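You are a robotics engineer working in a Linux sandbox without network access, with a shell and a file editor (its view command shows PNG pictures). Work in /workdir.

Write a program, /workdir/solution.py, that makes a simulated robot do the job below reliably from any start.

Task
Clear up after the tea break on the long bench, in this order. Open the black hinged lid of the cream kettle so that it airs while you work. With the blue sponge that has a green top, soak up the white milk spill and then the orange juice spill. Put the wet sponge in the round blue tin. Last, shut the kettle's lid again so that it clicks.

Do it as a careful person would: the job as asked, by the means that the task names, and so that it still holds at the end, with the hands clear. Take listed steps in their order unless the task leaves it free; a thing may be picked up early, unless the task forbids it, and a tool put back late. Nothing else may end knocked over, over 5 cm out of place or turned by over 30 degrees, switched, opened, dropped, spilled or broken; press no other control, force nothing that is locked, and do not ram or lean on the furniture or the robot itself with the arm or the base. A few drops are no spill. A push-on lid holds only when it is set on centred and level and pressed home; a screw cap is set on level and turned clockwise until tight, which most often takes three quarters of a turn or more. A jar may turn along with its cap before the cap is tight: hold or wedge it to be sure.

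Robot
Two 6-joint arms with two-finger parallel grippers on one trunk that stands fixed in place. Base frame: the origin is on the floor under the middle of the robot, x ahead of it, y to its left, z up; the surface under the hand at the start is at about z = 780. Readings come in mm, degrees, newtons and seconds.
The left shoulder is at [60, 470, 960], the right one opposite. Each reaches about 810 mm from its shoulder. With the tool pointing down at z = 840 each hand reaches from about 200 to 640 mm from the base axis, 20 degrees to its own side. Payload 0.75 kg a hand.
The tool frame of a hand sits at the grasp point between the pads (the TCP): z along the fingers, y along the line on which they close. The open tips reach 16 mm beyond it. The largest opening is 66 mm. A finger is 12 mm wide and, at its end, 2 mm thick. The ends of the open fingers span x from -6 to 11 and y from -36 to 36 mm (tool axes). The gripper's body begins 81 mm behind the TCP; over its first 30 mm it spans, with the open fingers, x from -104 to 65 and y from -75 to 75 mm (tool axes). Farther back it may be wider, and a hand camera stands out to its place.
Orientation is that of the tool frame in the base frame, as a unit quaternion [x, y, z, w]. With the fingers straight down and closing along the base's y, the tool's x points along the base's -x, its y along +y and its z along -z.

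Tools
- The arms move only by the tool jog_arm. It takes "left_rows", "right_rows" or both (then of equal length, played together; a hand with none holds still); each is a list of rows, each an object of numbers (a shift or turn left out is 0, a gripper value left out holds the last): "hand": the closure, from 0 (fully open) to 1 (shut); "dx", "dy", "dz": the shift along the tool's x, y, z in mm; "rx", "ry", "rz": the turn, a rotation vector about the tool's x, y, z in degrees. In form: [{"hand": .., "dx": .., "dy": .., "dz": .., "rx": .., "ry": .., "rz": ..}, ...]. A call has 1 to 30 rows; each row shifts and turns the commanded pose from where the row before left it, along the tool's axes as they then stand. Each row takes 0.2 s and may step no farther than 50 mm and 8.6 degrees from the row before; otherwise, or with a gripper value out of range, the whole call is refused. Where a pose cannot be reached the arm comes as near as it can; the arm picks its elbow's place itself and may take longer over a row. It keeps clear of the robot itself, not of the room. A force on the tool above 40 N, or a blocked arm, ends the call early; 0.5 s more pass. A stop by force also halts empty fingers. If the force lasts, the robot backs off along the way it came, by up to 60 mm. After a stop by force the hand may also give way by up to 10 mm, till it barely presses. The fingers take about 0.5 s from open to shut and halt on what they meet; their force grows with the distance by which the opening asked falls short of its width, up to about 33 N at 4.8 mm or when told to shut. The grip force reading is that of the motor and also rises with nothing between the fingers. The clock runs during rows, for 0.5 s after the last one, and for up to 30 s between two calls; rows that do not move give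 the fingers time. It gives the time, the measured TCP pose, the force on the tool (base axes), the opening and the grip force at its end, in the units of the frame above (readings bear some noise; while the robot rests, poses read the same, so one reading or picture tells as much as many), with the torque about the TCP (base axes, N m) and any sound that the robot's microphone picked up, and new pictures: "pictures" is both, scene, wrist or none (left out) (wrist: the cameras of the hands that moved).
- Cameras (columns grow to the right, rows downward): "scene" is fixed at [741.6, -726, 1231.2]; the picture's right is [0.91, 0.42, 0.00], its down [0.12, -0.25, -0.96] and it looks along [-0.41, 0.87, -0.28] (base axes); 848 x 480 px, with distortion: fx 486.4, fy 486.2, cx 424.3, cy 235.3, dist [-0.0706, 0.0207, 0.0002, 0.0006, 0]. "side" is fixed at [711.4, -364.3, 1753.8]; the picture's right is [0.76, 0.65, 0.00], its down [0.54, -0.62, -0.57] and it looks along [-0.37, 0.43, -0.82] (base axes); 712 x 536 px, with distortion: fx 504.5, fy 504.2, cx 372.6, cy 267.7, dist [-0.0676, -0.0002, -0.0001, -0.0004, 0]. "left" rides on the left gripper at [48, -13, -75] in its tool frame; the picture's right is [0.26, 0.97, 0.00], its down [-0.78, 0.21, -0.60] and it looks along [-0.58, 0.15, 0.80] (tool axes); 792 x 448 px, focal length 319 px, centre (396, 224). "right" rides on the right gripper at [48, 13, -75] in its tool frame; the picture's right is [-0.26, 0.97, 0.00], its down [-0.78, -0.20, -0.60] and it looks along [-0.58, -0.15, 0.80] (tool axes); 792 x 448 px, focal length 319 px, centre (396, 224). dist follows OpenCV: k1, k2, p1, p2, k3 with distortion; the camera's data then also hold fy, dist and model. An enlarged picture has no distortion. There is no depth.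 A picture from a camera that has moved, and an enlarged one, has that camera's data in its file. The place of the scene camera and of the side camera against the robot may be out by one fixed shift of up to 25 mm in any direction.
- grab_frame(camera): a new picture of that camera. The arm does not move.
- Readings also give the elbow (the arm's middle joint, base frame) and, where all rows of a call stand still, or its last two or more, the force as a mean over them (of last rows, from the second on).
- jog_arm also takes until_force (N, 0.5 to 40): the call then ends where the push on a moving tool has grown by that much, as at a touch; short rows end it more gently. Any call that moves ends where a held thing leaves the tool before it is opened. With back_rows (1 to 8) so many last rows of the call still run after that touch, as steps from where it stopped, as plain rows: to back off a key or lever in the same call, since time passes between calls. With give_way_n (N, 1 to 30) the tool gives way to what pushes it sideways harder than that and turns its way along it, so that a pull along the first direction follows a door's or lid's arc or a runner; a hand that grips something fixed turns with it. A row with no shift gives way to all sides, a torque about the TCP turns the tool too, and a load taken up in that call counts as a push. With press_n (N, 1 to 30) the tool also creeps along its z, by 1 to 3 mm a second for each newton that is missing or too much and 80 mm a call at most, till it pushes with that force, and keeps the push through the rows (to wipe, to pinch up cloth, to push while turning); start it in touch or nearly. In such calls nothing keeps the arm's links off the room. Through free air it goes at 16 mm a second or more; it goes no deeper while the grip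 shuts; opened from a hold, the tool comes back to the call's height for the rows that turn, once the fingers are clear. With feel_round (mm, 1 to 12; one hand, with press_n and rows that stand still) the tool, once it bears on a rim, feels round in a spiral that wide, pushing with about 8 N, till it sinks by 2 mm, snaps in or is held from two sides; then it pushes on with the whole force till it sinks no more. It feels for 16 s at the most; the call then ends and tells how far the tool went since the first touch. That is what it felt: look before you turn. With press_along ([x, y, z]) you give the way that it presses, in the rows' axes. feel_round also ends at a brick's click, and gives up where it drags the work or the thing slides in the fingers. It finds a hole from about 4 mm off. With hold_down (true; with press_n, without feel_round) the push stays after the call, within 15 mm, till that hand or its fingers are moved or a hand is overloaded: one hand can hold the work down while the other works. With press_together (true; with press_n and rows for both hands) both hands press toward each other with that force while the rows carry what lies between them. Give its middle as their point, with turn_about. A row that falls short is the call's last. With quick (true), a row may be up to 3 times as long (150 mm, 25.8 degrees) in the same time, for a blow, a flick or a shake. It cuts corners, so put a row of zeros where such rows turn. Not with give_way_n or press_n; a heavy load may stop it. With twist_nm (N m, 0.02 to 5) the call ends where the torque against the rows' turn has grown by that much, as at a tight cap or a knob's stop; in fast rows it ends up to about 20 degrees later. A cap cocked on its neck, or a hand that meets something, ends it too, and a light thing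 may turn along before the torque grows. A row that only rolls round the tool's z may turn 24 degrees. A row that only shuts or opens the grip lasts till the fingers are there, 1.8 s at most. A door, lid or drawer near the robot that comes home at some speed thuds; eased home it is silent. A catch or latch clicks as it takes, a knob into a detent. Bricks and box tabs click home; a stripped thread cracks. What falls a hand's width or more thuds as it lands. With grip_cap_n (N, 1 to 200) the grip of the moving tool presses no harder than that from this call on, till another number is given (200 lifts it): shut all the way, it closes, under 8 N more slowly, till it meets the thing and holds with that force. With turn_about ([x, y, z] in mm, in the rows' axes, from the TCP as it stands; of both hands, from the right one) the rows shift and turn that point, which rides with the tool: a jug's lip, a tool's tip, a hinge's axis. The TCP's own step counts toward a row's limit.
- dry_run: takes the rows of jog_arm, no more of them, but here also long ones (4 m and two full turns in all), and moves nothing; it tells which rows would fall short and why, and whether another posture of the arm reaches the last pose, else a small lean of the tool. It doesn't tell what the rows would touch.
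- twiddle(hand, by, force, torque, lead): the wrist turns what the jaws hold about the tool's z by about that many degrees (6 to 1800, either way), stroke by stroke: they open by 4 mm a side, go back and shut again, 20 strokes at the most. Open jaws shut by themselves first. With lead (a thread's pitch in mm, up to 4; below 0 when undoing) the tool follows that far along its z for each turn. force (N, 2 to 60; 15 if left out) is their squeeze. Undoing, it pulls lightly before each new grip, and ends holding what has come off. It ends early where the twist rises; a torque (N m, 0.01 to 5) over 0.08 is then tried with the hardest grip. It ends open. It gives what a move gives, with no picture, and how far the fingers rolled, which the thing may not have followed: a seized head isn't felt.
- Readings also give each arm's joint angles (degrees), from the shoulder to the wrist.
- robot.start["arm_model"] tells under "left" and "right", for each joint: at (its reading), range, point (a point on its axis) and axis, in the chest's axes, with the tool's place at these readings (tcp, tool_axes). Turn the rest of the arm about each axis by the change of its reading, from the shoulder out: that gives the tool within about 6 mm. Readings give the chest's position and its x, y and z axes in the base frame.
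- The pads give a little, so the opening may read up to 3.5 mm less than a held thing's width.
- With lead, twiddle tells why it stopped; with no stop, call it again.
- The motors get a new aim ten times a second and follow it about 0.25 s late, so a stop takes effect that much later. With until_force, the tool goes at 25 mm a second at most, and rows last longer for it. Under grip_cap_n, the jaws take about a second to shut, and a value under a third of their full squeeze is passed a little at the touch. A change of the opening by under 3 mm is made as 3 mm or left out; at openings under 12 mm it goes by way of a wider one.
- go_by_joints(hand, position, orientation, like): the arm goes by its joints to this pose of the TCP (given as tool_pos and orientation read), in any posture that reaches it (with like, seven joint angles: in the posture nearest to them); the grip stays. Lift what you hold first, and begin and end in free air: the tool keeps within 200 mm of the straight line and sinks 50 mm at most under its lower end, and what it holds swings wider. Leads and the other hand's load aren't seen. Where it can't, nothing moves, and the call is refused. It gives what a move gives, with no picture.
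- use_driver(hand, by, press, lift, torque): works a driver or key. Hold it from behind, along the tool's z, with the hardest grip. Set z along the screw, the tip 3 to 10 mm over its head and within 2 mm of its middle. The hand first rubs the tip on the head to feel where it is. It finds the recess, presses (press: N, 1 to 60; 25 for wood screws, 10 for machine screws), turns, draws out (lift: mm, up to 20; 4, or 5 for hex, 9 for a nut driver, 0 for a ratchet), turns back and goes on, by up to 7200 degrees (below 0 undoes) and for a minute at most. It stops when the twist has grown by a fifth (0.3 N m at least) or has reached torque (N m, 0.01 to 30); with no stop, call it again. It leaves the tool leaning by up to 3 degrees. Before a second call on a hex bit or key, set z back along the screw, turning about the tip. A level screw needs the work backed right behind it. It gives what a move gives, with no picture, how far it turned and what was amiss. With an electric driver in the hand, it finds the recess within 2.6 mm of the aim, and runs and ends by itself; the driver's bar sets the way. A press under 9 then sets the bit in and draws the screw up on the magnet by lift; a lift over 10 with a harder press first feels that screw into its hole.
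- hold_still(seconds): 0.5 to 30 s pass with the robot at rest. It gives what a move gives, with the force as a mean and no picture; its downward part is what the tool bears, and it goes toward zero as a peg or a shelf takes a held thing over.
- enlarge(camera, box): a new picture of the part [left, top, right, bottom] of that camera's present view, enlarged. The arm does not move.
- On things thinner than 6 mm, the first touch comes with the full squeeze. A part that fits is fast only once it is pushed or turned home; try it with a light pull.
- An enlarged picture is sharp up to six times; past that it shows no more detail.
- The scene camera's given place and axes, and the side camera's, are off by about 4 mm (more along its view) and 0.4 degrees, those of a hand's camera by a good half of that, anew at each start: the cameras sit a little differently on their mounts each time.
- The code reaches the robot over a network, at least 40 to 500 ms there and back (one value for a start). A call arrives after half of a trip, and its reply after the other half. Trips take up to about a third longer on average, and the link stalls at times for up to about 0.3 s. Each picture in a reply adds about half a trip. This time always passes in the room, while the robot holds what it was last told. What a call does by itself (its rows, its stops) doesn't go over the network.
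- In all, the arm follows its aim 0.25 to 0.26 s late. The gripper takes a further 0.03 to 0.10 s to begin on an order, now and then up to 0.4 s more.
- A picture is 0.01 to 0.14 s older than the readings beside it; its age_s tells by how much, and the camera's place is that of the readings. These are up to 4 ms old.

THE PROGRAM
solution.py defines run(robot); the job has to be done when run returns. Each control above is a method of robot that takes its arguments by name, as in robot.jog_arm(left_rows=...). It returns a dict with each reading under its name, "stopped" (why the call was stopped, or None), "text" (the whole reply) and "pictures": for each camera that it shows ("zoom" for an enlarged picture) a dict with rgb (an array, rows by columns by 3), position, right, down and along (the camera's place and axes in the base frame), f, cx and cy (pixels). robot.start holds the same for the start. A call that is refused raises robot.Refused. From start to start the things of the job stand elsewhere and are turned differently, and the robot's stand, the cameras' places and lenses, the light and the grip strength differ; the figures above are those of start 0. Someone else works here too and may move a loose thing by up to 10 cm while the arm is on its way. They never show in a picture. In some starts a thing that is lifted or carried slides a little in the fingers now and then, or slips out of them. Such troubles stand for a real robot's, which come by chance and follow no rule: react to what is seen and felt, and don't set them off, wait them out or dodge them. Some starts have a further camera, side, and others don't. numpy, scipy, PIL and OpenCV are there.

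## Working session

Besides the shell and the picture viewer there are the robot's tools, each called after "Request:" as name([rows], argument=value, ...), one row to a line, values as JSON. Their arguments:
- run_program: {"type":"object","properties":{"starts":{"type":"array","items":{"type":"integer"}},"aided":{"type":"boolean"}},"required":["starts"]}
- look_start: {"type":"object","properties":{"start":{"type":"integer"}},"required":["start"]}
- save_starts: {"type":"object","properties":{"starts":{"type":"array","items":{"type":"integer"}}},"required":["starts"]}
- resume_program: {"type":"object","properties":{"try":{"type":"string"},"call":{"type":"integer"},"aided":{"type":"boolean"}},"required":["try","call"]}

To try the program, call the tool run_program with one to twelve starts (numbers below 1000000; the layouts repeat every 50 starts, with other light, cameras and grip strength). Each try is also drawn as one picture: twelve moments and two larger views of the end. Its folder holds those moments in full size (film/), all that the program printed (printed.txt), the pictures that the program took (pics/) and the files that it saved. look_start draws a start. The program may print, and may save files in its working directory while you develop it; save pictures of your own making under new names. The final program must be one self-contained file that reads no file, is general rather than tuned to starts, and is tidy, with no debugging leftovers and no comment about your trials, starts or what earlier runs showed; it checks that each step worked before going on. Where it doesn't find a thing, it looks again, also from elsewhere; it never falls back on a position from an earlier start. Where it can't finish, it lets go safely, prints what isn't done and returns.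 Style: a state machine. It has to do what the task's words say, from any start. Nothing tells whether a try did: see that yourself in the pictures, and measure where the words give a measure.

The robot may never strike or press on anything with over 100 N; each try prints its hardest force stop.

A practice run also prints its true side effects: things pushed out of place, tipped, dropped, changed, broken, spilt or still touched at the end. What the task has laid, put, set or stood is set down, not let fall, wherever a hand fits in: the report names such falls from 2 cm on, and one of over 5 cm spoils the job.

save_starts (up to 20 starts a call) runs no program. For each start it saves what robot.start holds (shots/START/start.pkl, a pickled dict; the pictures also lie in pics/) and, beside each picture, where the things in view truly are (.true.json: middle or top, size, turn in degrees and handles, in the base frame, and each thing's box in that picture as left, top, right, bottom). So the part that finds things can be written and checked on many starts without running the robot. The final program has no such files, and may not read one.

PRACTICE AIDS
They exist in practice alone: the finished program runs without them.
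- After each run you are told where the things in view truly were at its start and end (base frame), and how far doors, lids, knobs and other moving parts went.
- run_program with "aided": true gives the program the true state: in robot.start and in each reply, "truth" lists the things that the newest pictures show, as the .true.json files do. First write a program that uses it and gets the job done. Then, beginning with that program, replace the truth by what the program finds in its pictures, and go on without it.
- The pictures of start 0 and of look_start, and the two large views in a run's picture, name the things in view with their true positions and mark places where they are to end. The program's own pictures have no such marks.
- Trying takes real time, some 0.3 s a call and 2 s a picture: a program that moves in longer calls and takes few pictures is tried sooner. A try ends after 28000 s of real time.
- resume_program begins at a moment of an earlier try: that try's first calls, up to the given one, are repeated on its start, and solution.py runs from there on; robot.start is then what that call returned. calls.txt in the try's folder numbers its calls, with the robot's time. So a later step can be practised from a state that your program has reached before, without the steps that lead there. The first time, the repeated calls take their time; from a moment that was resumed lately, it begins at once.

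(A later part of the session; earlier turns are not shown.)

View /workdir/v/a.png

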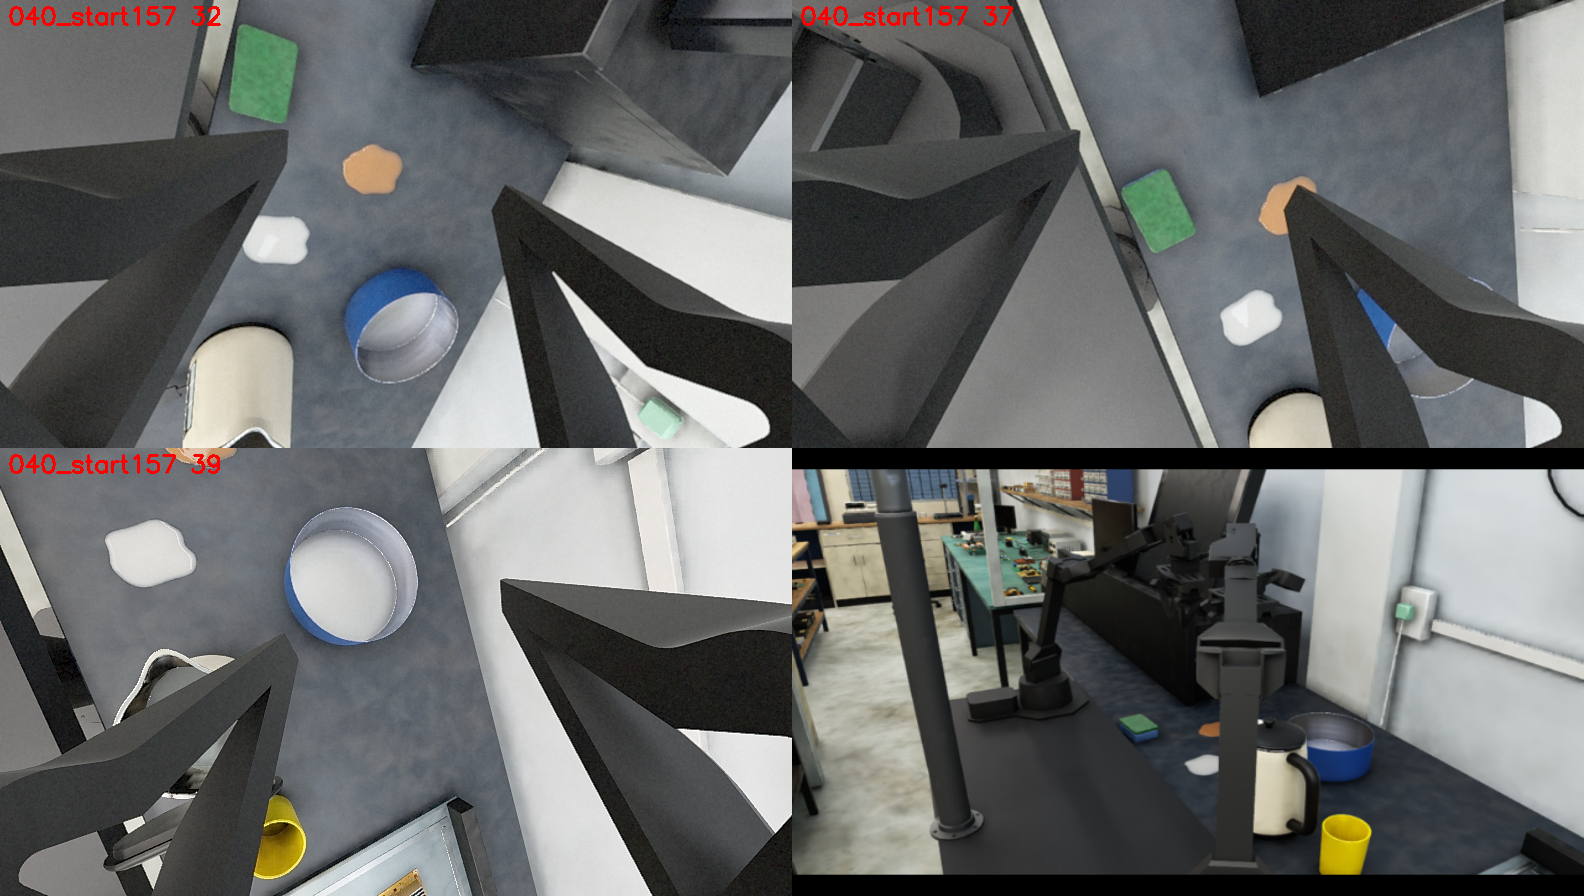

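```bash
cd /workdir; wc -l src/*; cat src/a_head.py src/h_room.py src/j_grasp.py
```

```text
   79 src/a_head.py
   81 src/b_kin.py
  131 src/c_view.py
  193 src/d_fit.py
  101 src/e_kettle.py
   58 src/f_sponge.py
  103 src/g_tin.py
  147 src/h_room.py
  149 src/i_arm.py
  103 src/j_grasp.py
  625 src/m_job.py
 1770 total
from collections import Counter
from copy import copy
from itertools import product

import cv2
import numpy as np
from scipy.ndimage import gaussian_filter, map_coordinates
from scipy.optimize import least_squares
from scipy.spatial.transform import Rotation

BENCH = 780.0
UP = np.array([0.0, 0.0, 1.0])
DOWN = np.diag([-1.0, 1.0, -1.0])
RANDOM = np.random.default_rng(0)


class Trouble(Exception):
    """A step could not be carried out as planned."""


# ---------------------------------------------------------------- geometry

def turn(x=0.0, y=0.0, z=0.0):
    """Rotation matrix of a rotation vector in degrees."""
    return Rotation.from_rotvec([x, y, z], degrees=True).as_matrix()


def turn_vector(matrix):
    return Rotation.from_matrix(matrix).as_rotvec(degrees=True)


def unit(v):
    return v / (np.linalg.norm(v, axis=-1, keepdims=True) + 1e-9)


def bearing(v):
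    return np.degrees(np.arctan2(v[1], v[0]))


def wrapped(angle, period=360.0):
    return (angle + period / 2) % period - period / 2


def tool_axes(heading, pitch=0.0):
    """Fingers down, then swung toward the heading by pitch; the camera looks toward the heading."""
    return turn(z=heading) @ turn(y=-pitch) @ DOWN


def ring(radius, z, count=72, x=0.0):
    a = np.linspace(0, 2 * np.pi, count, endpoint=False)
    return np.c_[x + radius * np.cos(a), radius * np.sin(a), np.full(count, float(z))]


def rings(profile, count=72, x=0.0):
    return np.vstack([ring(radius, z, count, x) for radius, z in profile])


def arc(radius, z, half_angle, count):
    a = np.radians(np.linspace(-half_angle, half_angle, count))
    return np.c_[radius * np.cos(a), radius * np.sin(a), np.full(count, float(z))]


def bench_grid(step):
    """Points of the bench in front of the robot."""
    x, y = np.meshgrid(np.arange(200, 820, step), np.arange(-650, 650, step))
    return np.c_[x.ravel(), y.ravel(), np.full(x.size, BENCH)]


def peaks(places, scores, apart, count):
    """Indices of the best scores whose places lie apart from each other."""
    scores, found = scores.copy(), []
    for _ in range(count):
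        found.append(scores.argmax())
        scores[np.linalg.norm(places - places[found[-1]], axis=1) < apart] = -np.inf
    return found


def on_bench(point):
    return 200 < point[0] < 820 and abs(point[1]) < 650


# ---------------------------------------------------------------- clearance and routes

MARGIN, USABLE = 40.0, 12.0
PLATE_EDGE, PLATE_TOP = 190.0, 832.0
CLUTTER = 120.0


def ball_gaps(centres, others, radii):
    """Distance from each centre to the nearest of the other balls."""
    squares = (centres ** 2).sum(-1)[..., None] + (others ** 2).sum(-1) - 2 * centres @ others.T
    return (np.sqrt(np.maximum(squares, 0)) - radii).min(-1)


def corner_gap(a, b):
    """Distance from the quadrant where both coordinates are negative."""
    return np.hypot(np.maximum(a, 0), np.maximum(b, 0)) + np.minimum(np.maximum(a, b), 0)


def frames(first, toward):
    """Right-handed axes whose first one is given and whose second one is square to `toward`."""
    second = unit(np.cross(toward, first))
    return np.stack([first, second, np.cross(first, second)], -1)


class Room:
    """What has been seen so far, and how far an arm keeps from it."""

    def __init__(self, arms):
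        self.arms = arms
        self.kettle = None
        self.tin = None
        self.cabinet = None
        self.sponge = None
        self.keep_dry = []
        self.front = 0.0

    def other(self, side):
        return self.arms[SIDES[side == "left"]]

    def screens(self, side, ignore=()):
        """Balls of what can stand between this arm's camera and the bench."""
        balls = [self.other(side).balls()]
        if self.kettle is not None and "kettle" not in ignore:
            balls.append(Kettle.balls(self.kettle[:3], self.kettle[3], self.kettle[6]))
        if self.tin is not None and "tin" not in ignore:
            balls.append(Tin.balls(self.tin))
        return np.vstack([centres for centres, _ in balls]), np.concatenate([radii for _, radii in balls])

    def clearance(self, side, joints, gap=OPENING, load=(), ignore=()):
        centres, radii = arm_balls(side, joints, gap, load)
        x, y, z = np.moveaxis(centres, -1, 0)
        gaps = [z - BENCH + (MARGIN if "bench" in ignore else MARGIN / 2), corner_gap(x - PLATE_EDGE, z - PLATE_TOP)]
        if self.kettle is not None:
            origin, heading, angle = self.kettle[:3], self.kettle[3], self.kettle[6]
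            ahead = (centres - origin) @ turn(z=heading)[:, 0]
            gaps.append(corner_gap(ahead + 130, z - BENCH - CLUTTER))
            if "kettle" not in ignore:
                gaps.append(ball_gaps(centres, *Kettle.balls(origin, heading, angle)))
        if self.tin is not None and "tin" not in ignore:
            gaps.append(corner_gap(np.hypot(x - self.tin[0], y - self.tin[1]) - Tin.RADIUS, z - BENCH - Tin.HEIGHT))
        if self.cabinet is not None:
            gaps.append(corner_gap(self.cabinet[0] - x, self.cabinet[1] - y) - 10 * self.arms[side].bumps)
        if self.sponge is not None and "sponge" not in ignore:
            gaps.append(corner_gap(np.hypot(x - self.sponge[0], y - self.sponge[1]) - 50, z - BENCH - 32) + MARGIN / 2)
        if "arm" not in ignore:
            gaps.append(ball_gaps(centres, *self.other(side).balls()) - MARGIN / 4)
        return (np.min(gaps, 0) - radii).min(-1)

    def ease(self, side, joints, gap=OPENING, load=(), ignore=("arm", "bench", "sponge")):
        """Clearance and reach as one figure; from USABLE up a pose will do."""
        ease = np.minimum(USABLE + 3 * joint_room(joints), MARGIN)
        reached = ease > 0
        ease[reached] = np.minimum(ease[reached], self.clearance(side, joints[reached], gap, load, ignore))
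        return ease

    def vantage(self, arm, points, extras=None, ignore=(), farthest=400, elsewhere=False):
        """Joints from which the arm's camera shows these points, and as many of the extras as it can."""
        count, middle = 5000, points.mean(0)
        eyes = RANDOM.uniform([170, -560, 1150], [farthest, 560, 1340], (count, 3)) + SHOULDERS[arm.side] * [0, 1, 0]
        rays = unit(arm.camera.rays(RANDOM.uniform([280, 60], [510, 200], (count, 2))))
        axes = frames(unit(middle - eyes), RANDOM.normal(size=(count, 3))) @ np.swapaxes(frames(rays, UP), 1, 2)
        joints = np.vstack([joints_for(arm.side, eyes - axes @ arm.camera.lens, axes), arm.joints])
        joints = joints[(joint_room(joints) > 3) & (pose_of(arm.side, joints)[0][:, 2] > 1080)][-500:]
        position, axes = pose_of(arm.side, joints)
        eyes = position + axes @ arm.camera.lens
        hidden = arm.camera.fingers(PICTURE, OPENING)
        centres, radii = self.screens(arm.side, ignore)

        def seen(targets):
            uv = arm.camera.pixels((targets - position[:, None]) @ axes)
            u, v = np.moveaxis(np.clip(uv, 10, np.array(PICTURE[::-1]) - 10), -1, 0)
            framed = (u == uv[..., 0]) & (v == uv[..., 1]) & ~hidden[v.astype(int), u.astype(int)]
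            if self.cabinet is not None and "cabinet" not in ignore:
                share = (self.cabinet[0] - eyes[:, :1]) / np.maximum(targets[:, 0] - eyes[:, :1], 1)
                framed &= (share > 1) | (eyes[:, 1:2] + share * (targets[:, 1] - eyes[:, 1:2]) < self.cabinet[1] - 15)
            offsets = centres - eyes[:, None]
            along = unit(targets - eyes[:, None]) @ np.swapaxes(offsets, 1, 2)
            before = (along > 0) & (along < np.linalg.norm(targets - eyes[:, None], axis=-1)[..., None])
            return framed & ~(before & ((offsets ** 2).sum(-1)[:, None] - along ** 2 < (radii + 12) ** 2)).any(-1)

        clear = self.clearance(arm.side, joints)
        cost = (1500 * (1 - seen(points).mean(1)) + 30 * np.maximum(MARGIN + 10 - clear, 0)
                + 0.5 * np.linalg.norm(joints - arm.joints, axis=1) + 60 * (joints != arm.joints).any(1)
                + 0.5 * np.linalg.norm((eyes - middle)[:, :2], axis=1) + 30 * np.maximum(eyes[:, 0] - farthest, 0))
        if elsewhere:
            cost += 4 * np.maximum(120 - np.linalg.norm(position - arm.position, axis=1), 0)
        if extras is not None:
            cost -= 400 * seen(extras).mean(1)
        return joints[cost.argmin()]

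    def carrying_cost(self, places):
        """A load is best kept low, over the bench and off the spills that are still to be wiped."""
        cost = 1.5 * np.maximum(places[..., 2] - BENCH - 60, 0) + 0.5 * np.maximum(self.front - places[..., 0], 0) ** 2
        for spot in self.keep_dry:
            cost += 1.5 * np.maximum(120 - np.linalg.norm((places - spot)[..., :2], axis=-1), 0) ** 2
        return cost

    def route(self, side, start, goal, gap, load):
        """A short way through joint space that keeps clear, or None."""
        share = np.linspace(0, 1, 31)[:, None]
        bends = np.sin(np.pi * share * [1, 2, 3])
        straight = start + share * (goal - start)
        least = min(MARGIN / 2, *self.clearance(side, np.array([start, goal]), gap, load)) - 6

        def rated(shapes):
            paths = np.clip(straight + bends @ shapes, np.minimum(JOINTS_LOW, straight), np.maximum(JOINTS_HIGH, straight))
            clear = self.clearance(side, paths, gap, load)
            tool = pose_of(side, paths)[0]
            steps = np.linalg.norm(np.diff(tool, axis=-2), axis=-1) + np.linalg.norm(np.diff(paths, axis=-2), axis=-1)
            cost = (steps ** 2).sum(-1) ** 0.5 * 5.5 + 0.15 * (np.maximum(MARGIN - clear, 0) ** 2).sum(-1)
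            if len(load):
                cost += self.carrying_cost(tool).mean(-1)
            return cost + 200 * np.maximum(least - clear.min(-1), 0), paths, clear.min(-1)

        best = np.zeros((3, 6))
        cost, path, clear = rated(best)
        if clear >= min(MARGIN, least + 26) and not len(load):
            return path
        for spread in (25, 25, 18, 12, 12, 8, 8, 5, 5, 3, 3, 2):
            shapes = best + RANDOM.normal(size=(70, 3, 6)) * spread * RANDOM.random((70, 1, 1)) * [[1], [0.4], [0.2]]
            costs, paths, clears = rated(shapes)
            i = costs.argmin()
            if costs[i] < cost:
                best, cost, path, clear = shapes[i], costs[i], paths[i], clears[i]
        return path if clear >= least else None


# ---------------------------------------------------------------- ways to hold the sponge

class Grasp:
    """A hold across the sponge's width, with the hand leaning along its length."""
    TILTS = (0, 15, 30, 40, -20, -35)
    # The fingers open barely wider than the sponge and catch in its seam unless it has this far to slide out of them.
    FALL, LONGEST_FALL = 19.0, 43.0
    # The way in: the hand's roll, and how far the first fingertip stands aside of, above and back from its place.
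    WAY_IN = (0, 0, 8, 57), (22, 8, 5, 26), (22, 8, 5, 0), (22, -7, 5, 0), (5, -14, 13, 0), (0, -16, 0, 0)
    WAY_IN_ON_EDGE = (0, 0, 40, 57), (0, 0, 40, 26), (0, 0, 40, 0), (0, 0, 0, 0)

    def __init__(self, side, shape, tilt):
        self.side, self.shape, self.tilt = side, shape, tilt
        length, width, height = shape.size
        self.axes, self.tip = tool_axes(0, tilt), (11 + abs(tilt) / 12) * UP
        self.position = self.tip - self.axes @ FINGERTIP
        self.corners = (shape.body[::3] - self.position) @ self.axes
        self.middle = (UP * height / 2 - self.position) @ self.axes
        centres = np.array([(x, y, z) for x in np.linspace(16 - length / 2, length / 2 - 16, 3)
                            for y in {16 - width / 2, width / 2 - 16} for z in {16, height - 16}])
        self.tin_values = np.zeros((0, 6))
        self.load = (np.c_[(centres - self.position) @ self.axes, np.full(len(centres), 17.0)],)

    def holds(self, gap):
        """Whether this opening is that of the squeezed sponge; it is smaller when the sponge has rolled or is gone."""
        return 0.85 * self.shape.size[1] - 16 < gap < self.shape.size[1] - 2

    def tool(self, places, headings):
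        """Tool poses that stand the sponge at these places, turned to these headings."""
        spin = hinge(2, headings)
        return places + spin @ self.position, spin @ self.axes

    def approach(self, finger):
        """Tool poses in the sponge's frame. Where the opening is barely wider than the sponge, one finger goes down
        beside it and pushes it along, so that the other one comes down clear of it."""
        pad, poses = np.array([0.0, finger * OPENING / 2, 0.0]), []
        for roll, aside, above, back in self.WAY_IN_ON_EDGE if self.shape is ON_EDGE else self.WAY_IN:
            axes = turn(x=-finger * roll) @ self.axes
            poses.append((self.tip + pad + [0, finger * aside, above] - axes @ (FINGERTIP + pad + back * UP), axes))
        return poses

    def pick_ease(self, room, places, headings, finger):
        spin = hinge(2, headings)
        return np.min([room.ease(self.side, joints_for(self.side, places + spin @ position, spin @ axes))
                       for position, axes in self.approach(finger)], 0)

    def hold_ease(self, room, places, headings):
        return room.ease(self.side, joints_for(self.side, *self.tool(places, headings)), OPENING, self.load)

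    def wipe_plan(self, room, points, margin=12.0):
        """The ease of wiping over these points, with the sponge's places and its heading."""
        outward = bearing(points.mean(0) - SHOULDERS[self.side])
        half = self.shape.size[:2] / 2 - 7
        best = -np.inf, None, None
        for swing in range(-180, 180, 10):
            spin = turn(z=outward + swing)
            local = (points @ spin)[:, :2]
            middle = (local.min(0) + local.max(0)) / 2
            reach = np.maximum(np.ptp(local, axis=0) / 2 + margin - half, [0, 12])
            lanes = np.linspace(-reach[0], reach[0], 1 + int(np.ceil(reach[0] / half[0])))
            places = np.array([(middle[0] + lane, middle[1] + end * (-1) ** i * reach[1], BENCH)
                               for i, lane in enumerate(lanes) for end in (-1, 1)]) @ spin.T
            ease = self.hold_ease(room, places, outward + swing).min() - abs(swing) / 60
            if ease > best[0]:
                best = ease, places, outward + swing
        return best

    def tin_plan(self, room, afresh=True):
        """The ease of laying the sponge in the tin, the joints for that and their turn per millimetre of lift.
        The search goes on from the last plan, and with `afresh` also tries other ways in."""
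        floor, rim = BENCH + Tin.FLOOR, BENCH + Tin.HEIGHT
        reach = (room.tin - SHOULDERS[self.side])[:2]
        rise = HOIST * np.degrees(1 / np.linalg.norm(reach))
        if np.linalg.norm(reach) > 830:
            return -MARGIN, None, rise

        def rated(values):
            x, y, fall, lean, sway, roll = values.T
            axes = turn(z=bearing(reach)) @ hinge(0, sway) @ hinge(1, -lean) @ hinge(2, roll) @ DOWN
            joints = joints_for(self.side, room.tin + np.c_[x, y, Tin.FLOOR + self.shape.size[2] / 2 + fall] - axes @ self.middle, axes)
            way = joints[:, None] + np.outer([0, 39, 78], rise)
            corners = placed(self.corners, *pose_of(self.side, way))
            inside = Tin.RADIUS - np.linalg.norm((corners - room.tin)[..., :2], axis=-1) + np.maximum(corners[..., 2] - rim, 0)
            centres, radii = arm_balls(self.side, way, OPENING)
            wall = np.hypot(np.linalg.norm((centres - room.tin)[..., :2], axis=-1) - Tin.RADIUS, np.maximum(centres[..., 2] - rim, 0))
            wall = np.minimum(wall, centres[..., 2] - floor) - radii
            clear = room.clearance(self.side, way[:, :2], ignore=("arm", "bench", "sponge", "tin"))
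            eases = USABLE + np.array([2 * (clear.min(1) - 15), 4 * joint_room(joints), 1.2 * (inside.min((1, 2)) - 9),
                                       2 * (wall.min((1, 2)) - 2), 11 - np.abs(fall - self.FALL),
                                       1.5 * (corners[:, 0, :, 2].min(1) - floor - 6)])
            return np.minimum(eases, MARGIN).mean(0) / 4 + eases.min(0), eases.min(0), joints

        spread = np.array([18.0, 18.0, 6.0, 18.0, 25.0, 30.0])
        values = [0, 0, 24, 22, 0, 0] + RANDOM.normal(size=(3000 * afresh, 6)) * spread * [1, 1, 1, 1, 1, 5]
        values = np.vstack([values, self.tin_values])
        for scale in (0.6, 0.5, 0.4, 0.3, 0.2) * afresh + (0.12, 0.1, 0.08, 0.05):
            leaders = values[np.argsort(-rated(values)[0])[:30]]
            values = np.vstack([leaders, leaders[np.arange(480) % len(leaders)] + RANDOM.normal(size=(480, 6)) * spread * scale])
        merit, ease, joints = rated(values)
        self.tin_values = values[merit.argmax()]
        return ease[merit.argmax()], joints[merit.argmax()], rise
```

```bash
cd /workdir; cat src/i_arm.py
```

```text
# ---------------------------------------------------------------- moving an arm

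class Arm:
    """Turns joint paths into rows, leading each joint by the slack that its friction takes up."""
    SLACK = np.array([0.18, 0.98, 0.52, 0.15, 0.3, 0.2])
    BIAS, MOST_BIAS = np.array([0.0, -0.3, 0.0, 0.0, -0.1, 0.0]), 2.5

    def __init__(self, robot, side):
        self.robot, self.side = robot, side
        self.camera = Camera(side)
        self.offsets, self.bias = np.zeros(6), self.BIAS
        self.load = ()
        self.sounds, self.bumps = [], 0
        self.read(robot.start)
        self.aim_here()

    joints = property(lambda self: self.motors + self.offsets)
    intended = property(lambda self: self.course + self.offsets)
    position = property(lambda self: pose_of(self.side, self.joints)[0])
    axes = property(lambda self: pose_of(self.side, self.joints)[1])

    def balls(self):
        return arm_balls(self.side, self.joints, self.gap, self.load)

    def read(self, reply):
        axes = Rotation.from_quat(reply[f"{self.side}_orientation"]).as_matrix()
        self.motors = joints_for(self.side, np.array(reply[f"{self.side}_tool_pos"], float), axes)
        self.gap, self.posture = reply[f"{self.side}_finger_gap"], list(reply[f"{self.side}_joint angles"])
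        self.sounds.append(str(reply.get("heard", "")))

    def heard(self, word):
        return any(word in sound for sound in self.sounds)

    def aim_here(self):
        self.aim, self.course, self.lead = pose_of(self.side, self.motors), self.motors, np.zeros(6)
        self.adrift = False

    def regain_aim(self):
        """Rows are relative, so after a command that fell short the aim has to be set anew, in free air."""
        if self.adrift or np.abs(self.bias).max() >= self.MOST_BIAS:
            self.adrift, self.bias = False, self.BIAS
            position, axes = pose_of(self.side, self.motors)
            reply = self.robot.go_by_joints(hand=self.side, position=position.tolist(), like=self.posture,
                                            orientation=Rotation.from_matrix(axes).as_quat().tolist())
            self.aim_here()
            self.read(reply)

    def jog(self, rows, **options):
        reply = self.robot.jog_arm(**{f"{self.side}_rows": rows}, **options)
        self.read(reply)
        if reply["stopped"] or "commanded pose is now the measured" in reply["text"]:
            self.aim_here()
        self.adrift |= "out of reach" in reply["text"]
        return reply

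    def grip(self, gap, rows=1, **options):
        """Open or shut the fingers where they are."""
        self.jog([{"hand": float(np.clip(1 - gap / OPENING, 0, 1))}] * rows, **options)

    def look(self):
        rgb = self.jog([{"dx": 0.0}], pictures="wrist")["pictures"][self.side]["rgb"]
        if self.gap > OPENING - 0.5 and self.camera.pictures < 3:
            self.camera.calibrate(rgb)
        return View(self, rgb)

    def play(self, joints):
        """The least and the most lead at which the joints stay put; the shoulder sags and sticks more as it leans out."""
        sag = joints * [0, -0.01, 0, 0, 0, 0]
        return self.bias - self.SLACK + 2.35 * sag, self.bias + self.SLACK + 0.97 * sag

    def follow(self, path, step=38.0, touching=False):
        """Run along a joint path. In a stretched arm friction alone can set off a force stop, so it goes on while it gains ground."""
        path = np.array(path)
        for retry in range(8):
            before = self.position
            stopped = self.run_along(path, step, touching)
            if not stopped:
                return
            if "force" not in stopped or self.motors[2] > 48 or retry and np.linalg.norm(self.position - before) < 4:
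                break
            path = path[np.linalg.norm(path - self.joints, axis=1).argmin():]
        self.bumps += "force" in stopped or "blocked" in stopped
        raise Trouble(f"the {self.side} arm {stopped}")

    def run_along(self, path, step, touching):
        """Why the arm was stopped on this path, if it was. Clear of contact, what is left over corrects the later leads."""
        commands = [joints_for(self.side, *self.aim)]
        for target in path - self.offsets:
            count = int(np.abs(target - self.course).max()) + 1
            for joints in np.linspace(self.course, target, count + 1)[1:]:
                self.lead = np.clip(self.lead + 8 * (joints - self.course), *self.play(joints))
                self.course = joints
                commands.append(joints + self.lead)
        aims = self.row_ends(np.array(commands), step)
        for first in range(0, len(aims), 30):
            rows = []
            for position, axes in aims[first:first + 30]:
                move = np.r_[(position - self.aim[0]) @ self.aim[1], turn_vector(self.aim[1].T @ axes)]
                rows.append(dict(zip(("dx", "dy", "dz", "rx", "ry", "rz"), move.tolist())))
                self.aim = position, axes
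            stopped = self.jog(rows)["stopped"]
            if stopped:
                return stopped
        if not touching:
            self.bias = np.clip(self.bias + 0.6 * (self.course - self.motors), -self.MOST_BIAS, self.MOST_BIAS)
            self.course, self.lead = self.motors, commands[-1] - self.motors
        return None

    def row_ends(self, commands, step):
        """Poses along the commanded joint path, a row apart and closer together toward its end."""
        positions, axes = pose_of(self.side, commands)
        turns = np.degrees(Rotation.from_matrix(np.swapaxes(axes[:-1], 1, 2) @ axes[1:]).magnitude())
        shifts = np.linalg.norm(np.diff(positions, axis=0), axis=1)
        effort = np.r_[0, np.cumsum(np.maximum(shifts / step, turns / min(7.5, step / 3)) + 1e-6)]
        marks = np.linspace(0, effort[-1], int(effort[-1]) + 2)[1:]
        if len(marks) > 2:
            marks = np.insert(marks, -1, marks[-1] - marks[0] / 3)
        return list(zip(*pose_of(self.side, np.stack([np.interp(marks, effort, q) for q in commands.T], 1))))

    def through(self, poses, step=20.0, touching=False):
        """Straight lines through these tool poses."""
        position, axes = pose_of(self.side, self.intended)
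        path = []
        for end, end_axes in poses:
            swing = turn_vector(end_axes @ axes.T)
            count = int(max(np.linalg.norm(end - position) / 10, np.linalg.norm(swing) / 3)) + 1
            path += [joints_for(self.side, position + share * (end - position), turn(*swing * share) @ axes)
                     for share in np.linspace(0, 1, count + 1)[1:]]
            position, axes = end, end_axes
        if joint_room(np.array(path)).min() < min(joint_room(self.intended), 0) - 7:
            raise Trouble(f"the {self.side} arm does not reach that far")
        self.follow(path, step, touching)

    def settle(self, position, axes, tolerance=1.0, step=20.0):
        """Go straight to a pose in free air and correct until the readings agree with it."""
        for _ in range(4):
            self.through([(position, axes)], step)
            if np.linalg.norm(self.position - position) < tolerance:
                break

    def hoist(self, height, rise, step=10.0):
        """Bring the tool to this height by so much of the joints' `rise` per millimetre."""
        self.follow([self.intended + (height - self.position[2]) * rise], step)

    def back_off(self, distance, lift=0.0):
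        position, axes = pose_of(self.side, self.intended)
        self.through([(position - distance * axes[:, 2] + lift * UP, axes)])
```

```bash
cd /workdir; sed -n 1,330p src/m_job.py
```

```text
# ---------------------------------------------------------------- the job

LID_OPEN, LID_AJAR = 82.0, 3.0
PARKED = np.array([0.0, -20.0, 85.0, 0.0, 115.0, 0.0])
SEARCH_SPOTS = np.array([(x, y, BENCH) for y in (50, 200, -100, 350, -250, -400, 480) for x in (430, 310, 600)], float)
CHORES = {"open": "open the kettle's lid", "milk": "soak up the milk", "juice": "soak up the juice",
          "tin": "put the sponge in the tin", "shut": "shut the kettle's lid"}


class Job:
    """A state machine: each state is a method that checks its own result and returns the next state."""

    def __init__(self, robot):
        self.robot = robot
        self.arms = {side: Arm(robot, side) for side in SIDES}
        self.room, self.calibration = Room(self.arms), Calibration(self.arms)
        self.first_views = []
        for side in ("right", "left"):
            self.arms[side].camera.calibrate(robot.start["pictures"][side]["rgb"])
            self.first_views.append(View(self.arms[side], robot.start["pictures"][side]["rgb"]))
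        self.todo = list(CHORES)
        self.visits = Counter()
        self.bench_views, self.spills, self.glimpses, self.surveyed = [], {}, [], False
        self.corner = self.sponge = self.grasp = self.lid_arm = self.engaged = None

    def run(self):
        allowed = {self.choose_step: 120, self.recover: 30, self.find_kettle: 14, self.pry_catch: 6, self.raise_lid: 7,
                   self.survey: 3, self.find_sponge: 16, self.pick_sponge: 20, self.hand_over: 8, self.wipe: 14,
                   self.put_away: 9, self.lower_lid: 5, self.press_lid: 5}
        state = self.choose_step
        while self.todo and self.visits[state] < allowed[state] and max(arm.bumps for arm in self.arms.values()) < 5:
            self.visits[state] += 1
            state = self.attempt(state) or self.recover
        self.finish()

    def attempt(self, action, *arguments):
        try:
            return action(*arguments)
        except (Trouble, self.robot.Refused) as trouble:
            print(f"{action.__name__}: {trouble}")
            self.note("TROUBLE", action.__name__, trouble, self.truth("sponge"))
            return None

    def choose_step(self):
        chore = self.todo[0]
        if chore in ("open", "shut"):
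            return self.find_kettle
        if not self.surveyed:
            return self.survey
        self.room.keep_dry = [self.spills[later].mean(0) for later in self.todo[1:] if later in self.spills]
        if not self.holding():
            return self.pick_sponge if self.sponge else self.find_sponge
        if not self.grasp.holds(self.arms[self.grasp.side].gap):
            return self.hand_over
        ease = self.chore_ease(self.grasp, chore)
        if ease < USABLE - 3 and self.ranked_grasps(self.grasp.shape)[0][0] > ease + 5:
            return self.hand_over
        return self.put_away if chore == "tin" else self.wipe

    def done(self, chore):
        self.todo.remove(chore)
        return self.choose_step

    def finish(self):
        self.attempt(self.recover)
        if self.grasp is not None:
            self.attempt(self.hand_over)
        for arm in self.arms.values():
            self.attempt(self.park, arm)
        print("Not done: " + "; ".join(CHORES[chore] for chore in self.todo) if self.todo else "All done.")

    def recover(self):
        """Come away from whatever a hand was working on."""
        self.holding()
        arm, self.engaged = self.engaged, None
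        if arm is not None:
            if arm.gap > 5 and not arm.load:
                arm.grip(arm.gap + 20)
            arm.back_off(30)
            way = arm.intended + np.outer(np.arange(3, 15), HOIST)
            arm.follow([way[(self.room.clearance(arm.side, way, arm.gap, arm.load) > USABLE).argmax()]], 15)
        return self.choose_step

    # ------------------------------------------------------------ getting about

    def travel(self, arm, goal):
        """Take the arm to these joints, first parking the other one if it is in the way."""
        if np.abs(goal - arm.joints).max() < 0.5:
            return
        if joint_room(goal) < -4:
            raise Trouble(f"the {arm.side} arm does not reach that far")
        arm.regain_aim()
        self.make_way(arm, goal)
        path = self.room.route(arm.side, arm.intended, goal, arm.gap, arm.load)
        if path is None:
            raise Trouble(f"the {arm.side} arm has no clear way")
        arm.follow(path, 30.0 if arm.load else 42.0)

    def travel_to(self, arm, position, axes):
        self.travel(arm, joints_for(arm.side, position, axes))

    def make_way(self, arm, joints):
        other = self.room.other(arm.side)
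        centres, radii = arm_balls(arm.side, joints, OPENING, arm.load)
        if not other.load and (ball_gaps(centres, *other.balls()) - radii).min() < MARGIN:
            self.park(other)

    def park(self, arm):
        self.travel(arm, PARKED)

    def look_at(self, arm, points, **wishes):
        other = self.room.other(arm.side)
        if not other.load and np.linalg.norm(other.position - points.mean(0)) < 300:
            self.park(other)
        self.travel(arm, self.room.vantage(arm, points, **wishes))
        if arm.gap < OPENING - 1:
            arm.grip(OPENING)
        return arm.look()

    def views_round(self, place, outline, count, ignore, arm=None):
        """Views of a thing's last place and then, each from a new standpoint, of the spots nearest to it."""
        spots = sorted(SEARCH_SPOTS, key=lambda spot: np.linalg.norm(spot - place))[:count]
        for i, spot in enumerate([place, place, *spots]):
            yield self.look_at(arm or self.nearer_arm(spot), spot + rings(outline, 10), ignore=ignore, elsewhere=i > 0)

    def unscreened(self, view, ignore=()):
        return view.behind(*self.room.screens(view.arm.side, ignore))

    def sighted(self, name, fit):
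        """Calibrate the arms on a fit, and bring the places of the things into line with that."""
        self.calibration.add(name, fit)
        places = self.calibration.standing()
        if "kettle" in places:
            self.room.kettle = np.r_[places["kettle"], 0, 0, fit.angle if name == "kettle" else self.room.kettle[6]]
        if "tin" in places:
            self.room.tin = places["tin"][:3]
        if self.corner is not None:
            view, pixel = self.corner
            view.refresh()
            self.room.cabinet = view.on_level(pixel, BENCH)

    def nearer_arm(self, point):
        return self.arms["left" if point[1] > 120 else "right"]

    # ------------------------------------------------------------ the kettle

    def kettle_pose(self, position, axes):
        spin = turn(z=self.room.kettle[3])
        return self.room.kettle[:3] + spin @ position, spin @ axes

    def best_facing(self, facings, pose, enough=5):
        """The first of these facings for which the arm has room enough in this pose, else the one with the most."""
        return max(facings, key=lambda f: min(enough, joint_room(joints_for(self.lid_arm.side, *self.kettle_pose(*pose(f))))))

    def kettle_in(self, view, angles, anywhere=True):
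        """The kettle in this view, sought where it was and then everywhere."""
        view, known = self.unscreened(view, ("kettle", "tin")), self.room.kettle
        believed = 0 if known is None else known[6]
        fit = None if known is None else Kettle.near(view, [*known[:4], 0, 0], angles, believed)
        if anywhere and (fit is None or fit.match < 0.58):
            fit = Kettle.near(view, Kettle.search(view, angles).state[:6], angles, believed)
        if fit.match < 0.58 or fit.count < 110:
            return None
        self.sighted("kettle", fit)
        return fit

    def see_kettle(self, arm, angles):
        fit = self.kettle_in(arm.look(), angles)
        if fit is None:
            raise Trouble("the kettle is not where it was")
        return fit

    def line_up(self, arm, pose, angle, tolerance):
        """Look and correct until the tool stands at this pose in the kettle's frame."""
        fit = self.see_kettle(arm, [angle])
        for _ in range(4):
            arm.settle(*fit.reading(*pose), 1.5)
            fit = self.see_kettle(arm, [angle])
            if np.linalg.norm(fit.reading(*pose)[0] - arm.position) < tolerance:
                break
        return fit

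    def kettle_sightings(self):
        while self.first_views:
            yield self.kettle_in(self.first_views.pop(0), [0])
        place = SEARCH_SPOTS[0] if self.room.kettle is None else self.room.kettle[:3]
        for view in self.views_round(place, [(95, 0), (75, 230)], 14, ("kettle",), self.lid_arm):
            yield self.kettle_in(view, [0, LID_OPEN])

    def find_kettle(self):
        """Locate the kettle and go on from the state that its lid is in."""
        fit = next(filter(None, self.kettle_sightings()), None)
        self.first_views.clear()
        if fit is None:
            raise Trouble("the kettle is nowhere in sight")
        self.lid_arm = self.nearer_arm(fit.origin)
        if self.todo[0] == "shut":
            return self.lower_lid if fit.angle > 45 else self.press_lid
        return self.pry_catch if fit.angle < 45 else self.done("open")

    def pry_catch(self):
        """The catch is stronger than the kettle is heavy, so it is levered open from the spout, not pulled."""
        arm = self.lid_arm
        facing = self.best_facing((-90, 90), Kettle.spout_pose, 90)
        self.travel_to(arm, *self.kettle_pose(*Kettle.spout_pose(facing, 70)))
        arm.grip(0, grip_cap_n=200)
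        self.engaged = arm
        fit = self.line_up(arm, Kettle.spout_pose(facing, 32), 0, 3.5)
        arm.through([fit.reading(*Kettle.spout_pose(facing, -2))], 8, touching=True)
        self.calibration.moved("kettle")
        seated = best_fit(arm.look(), Kettle, scattered(fit.state, 16, 0.6))
        self.note("tip", seated.fingertip())
        if seated.fingertip()[2] > Kettle.RIM - 5:
            raise Trouble("the fingertips did not get into the spout")
        arm.grip(16)
        for lever in range(3, 28, 3):
            arm.through([fit.reading(*Kettle.spout_pose(facing, -2, lever))], 8, touching=True)
            if arm.gap > 1.5 + 3 * min(self.visits[self.pry_catch], 4):
                break
        self.note("levered", lever, arm.gap)
        arm.grip(0, 2)
        arm.through([fit.reading(*Kettle.spout_pose(facing, 22, lever))], 12, touching=True)
        drawn = best_fit(arm.look(), Kettle, np.vstack([scattered([*fit.state[:6], angle], 8) for angle in (2, 10)]), 4.0)
        self.note("drawn", drawn.fingertip(), drawn.angle, drawn.match)
        hooked = drawn.fingertip()[0] < Kettle.LID_FRONT + 6
        if hooked:
            self.unhook(drawn)
        else:
            arm.back_off(33)
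        self.engaged = None
        return self.find_kettle if hooked else self.raise_lid

    def unhook(self, fit):
        """A fingertip that has caught in the lid's edge takes the lid up with it, and comes free once that stands upright."""
        tip = Kettle.posed(fit.fingertip(), True, -fit.angle)[0]
        axes = turn(z=-fit.heading) @ turn(*fit.error) @ fit.view.axes
        way = [Kettle.posed(tip, True, angle)[0] for angle in np.linspace(fit.angle, LID_OPEN + 3, 18)]
        self.lid_arm.through([fit.reading(point - axes @ FINGERTIP, axes) for point in (*way, way[-1] + 45 * UP)], 9, touching=True)
        self.room.kettle[6] = LID_OPEN

    def take_knob(self, angle):
        arm = self.lid_arm
        self.travel_to(arm, *self.kettle_pose(*Kettle.knob_pose(angle, 70)))
        arm.grip(OPENING)
        self.engaged = arm
        fit = self.line_up(arm, Kettle.knob_pose(angle, 30), angle, 5.0)
        arm.settle(*fit.reading(*Kettle.knob_pose(angle)), 1.5, 10)
        self.calibration.moved("kettle")
        arm.grip(0, 2, grip_cap_n=15)
        self.note("knob", arm.gap)
        if not 15 < arm.gap < 28:
            raise Trouble("the fingers missed the knob")
        return fit

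    def swing(self, fit, start, end):
        angles = np.linspace(start, end, int(abs(end - start) / 5) + 2)
        self.lid_arm.through([fit.reading(*Kettle.knob_pose(angle)) for angle in angles], 12, touching=True)

    def leave_knob(self, angle):
        self.lid_arm.grip(45)
        self.lid_arm.back_off(45)
        self.engaged = None
        self.room.kettle[6] = angle

    def raise_lid(self):
        trial = 16.0
        fit = self.take_knob(LID_AJAR)
        self.swing(fit, LID_AJAR, trial)
        view = self.lid_arm.look()
        free, caught = (best_fit(view, Kettle, scattered([*fit.origin + lift * UP, *fit.state[3:6], angle], 14)).match
                        for lift, angle in ((0, trial), (15, 0)))
        self.note("trial", free, caught)
        if caught > free:
            self.swing(fit, trial, 0)
            self.leave_knob(0)
            print("raise_lid: the catch still holds")
            return self.pry_catch
        self.swing(fit, trial, LID_OPEN + 2 * min(self.visits[self.raise_lid], 4))
        self.note("swung")
        self.leave_knob(LID_OPEN)
        if self.see_kettle(self.lid_arm, [LID_AJAR, LID_OPEN]).angle < 65:
            print("raise_lid: the lid did not stay open")
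            return self.raise_lid
        return self.done("open")

    def lower_lid(self):
        fit = self.take_knob(LID_OPEN)
        self.lid_arm.sounds.clear()
        self.swing(fit, LID_OPEN, LID_AJAR)
        self.note("lowered")
        self.leave_knob(LID_AJAR)
        return self.press_lid

    def press_lid(self):
        def over_knob(height, facing):
            axes = tool_axes(facing)
            return Kettle.KNOB + (5 + height) * UP - axes @ FINGERTIP, axes

        arm = self.lid_arm
        facing = self.best_facing((180, 135, 225, 90, 270), lambda facing: over_knob(25, facing))
        self.travel_to(arm, *self.kettle_pose(*over_knob(45, facing)))
        self.engaged = arm
        fit = self.line_up(arm, over_knob(25, facing), LID_AJAR, 4.0)
        arm.grip(0, grip_cap_n=200)
        for depth in range(0, 28, 3):
            if arm.heard("click"):
                break
            arm.through([fit.reading(*over_knob(-depth, facing))], 8, touching=True)
        self.note("pressed", depth)
        arm.through([fit.reading(*over_knob(60, facing))], 15)
        self.engaged = None
        self.calibration.moved("kettle")
        if not arm.heard("click"):
            raise Trouble("the lid did not click")
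        return self.done("shut")

    # ------------------------------------------------------------ the things on the bench

    def tin_in(self, view):
        fit = Tin.search(self.unscreened(view, ("tin",)))
        self.note("tinfit", fit.state[:6], fit.match, fit.count)
        if fit.match < 0.6 or fit.count < 70:
            return None
        self.sighted("tin", fit)
        return fit

    def sponge_in(self, view, shapes=(UPRIGHT,)):
        view = self.unscreened(view)
```

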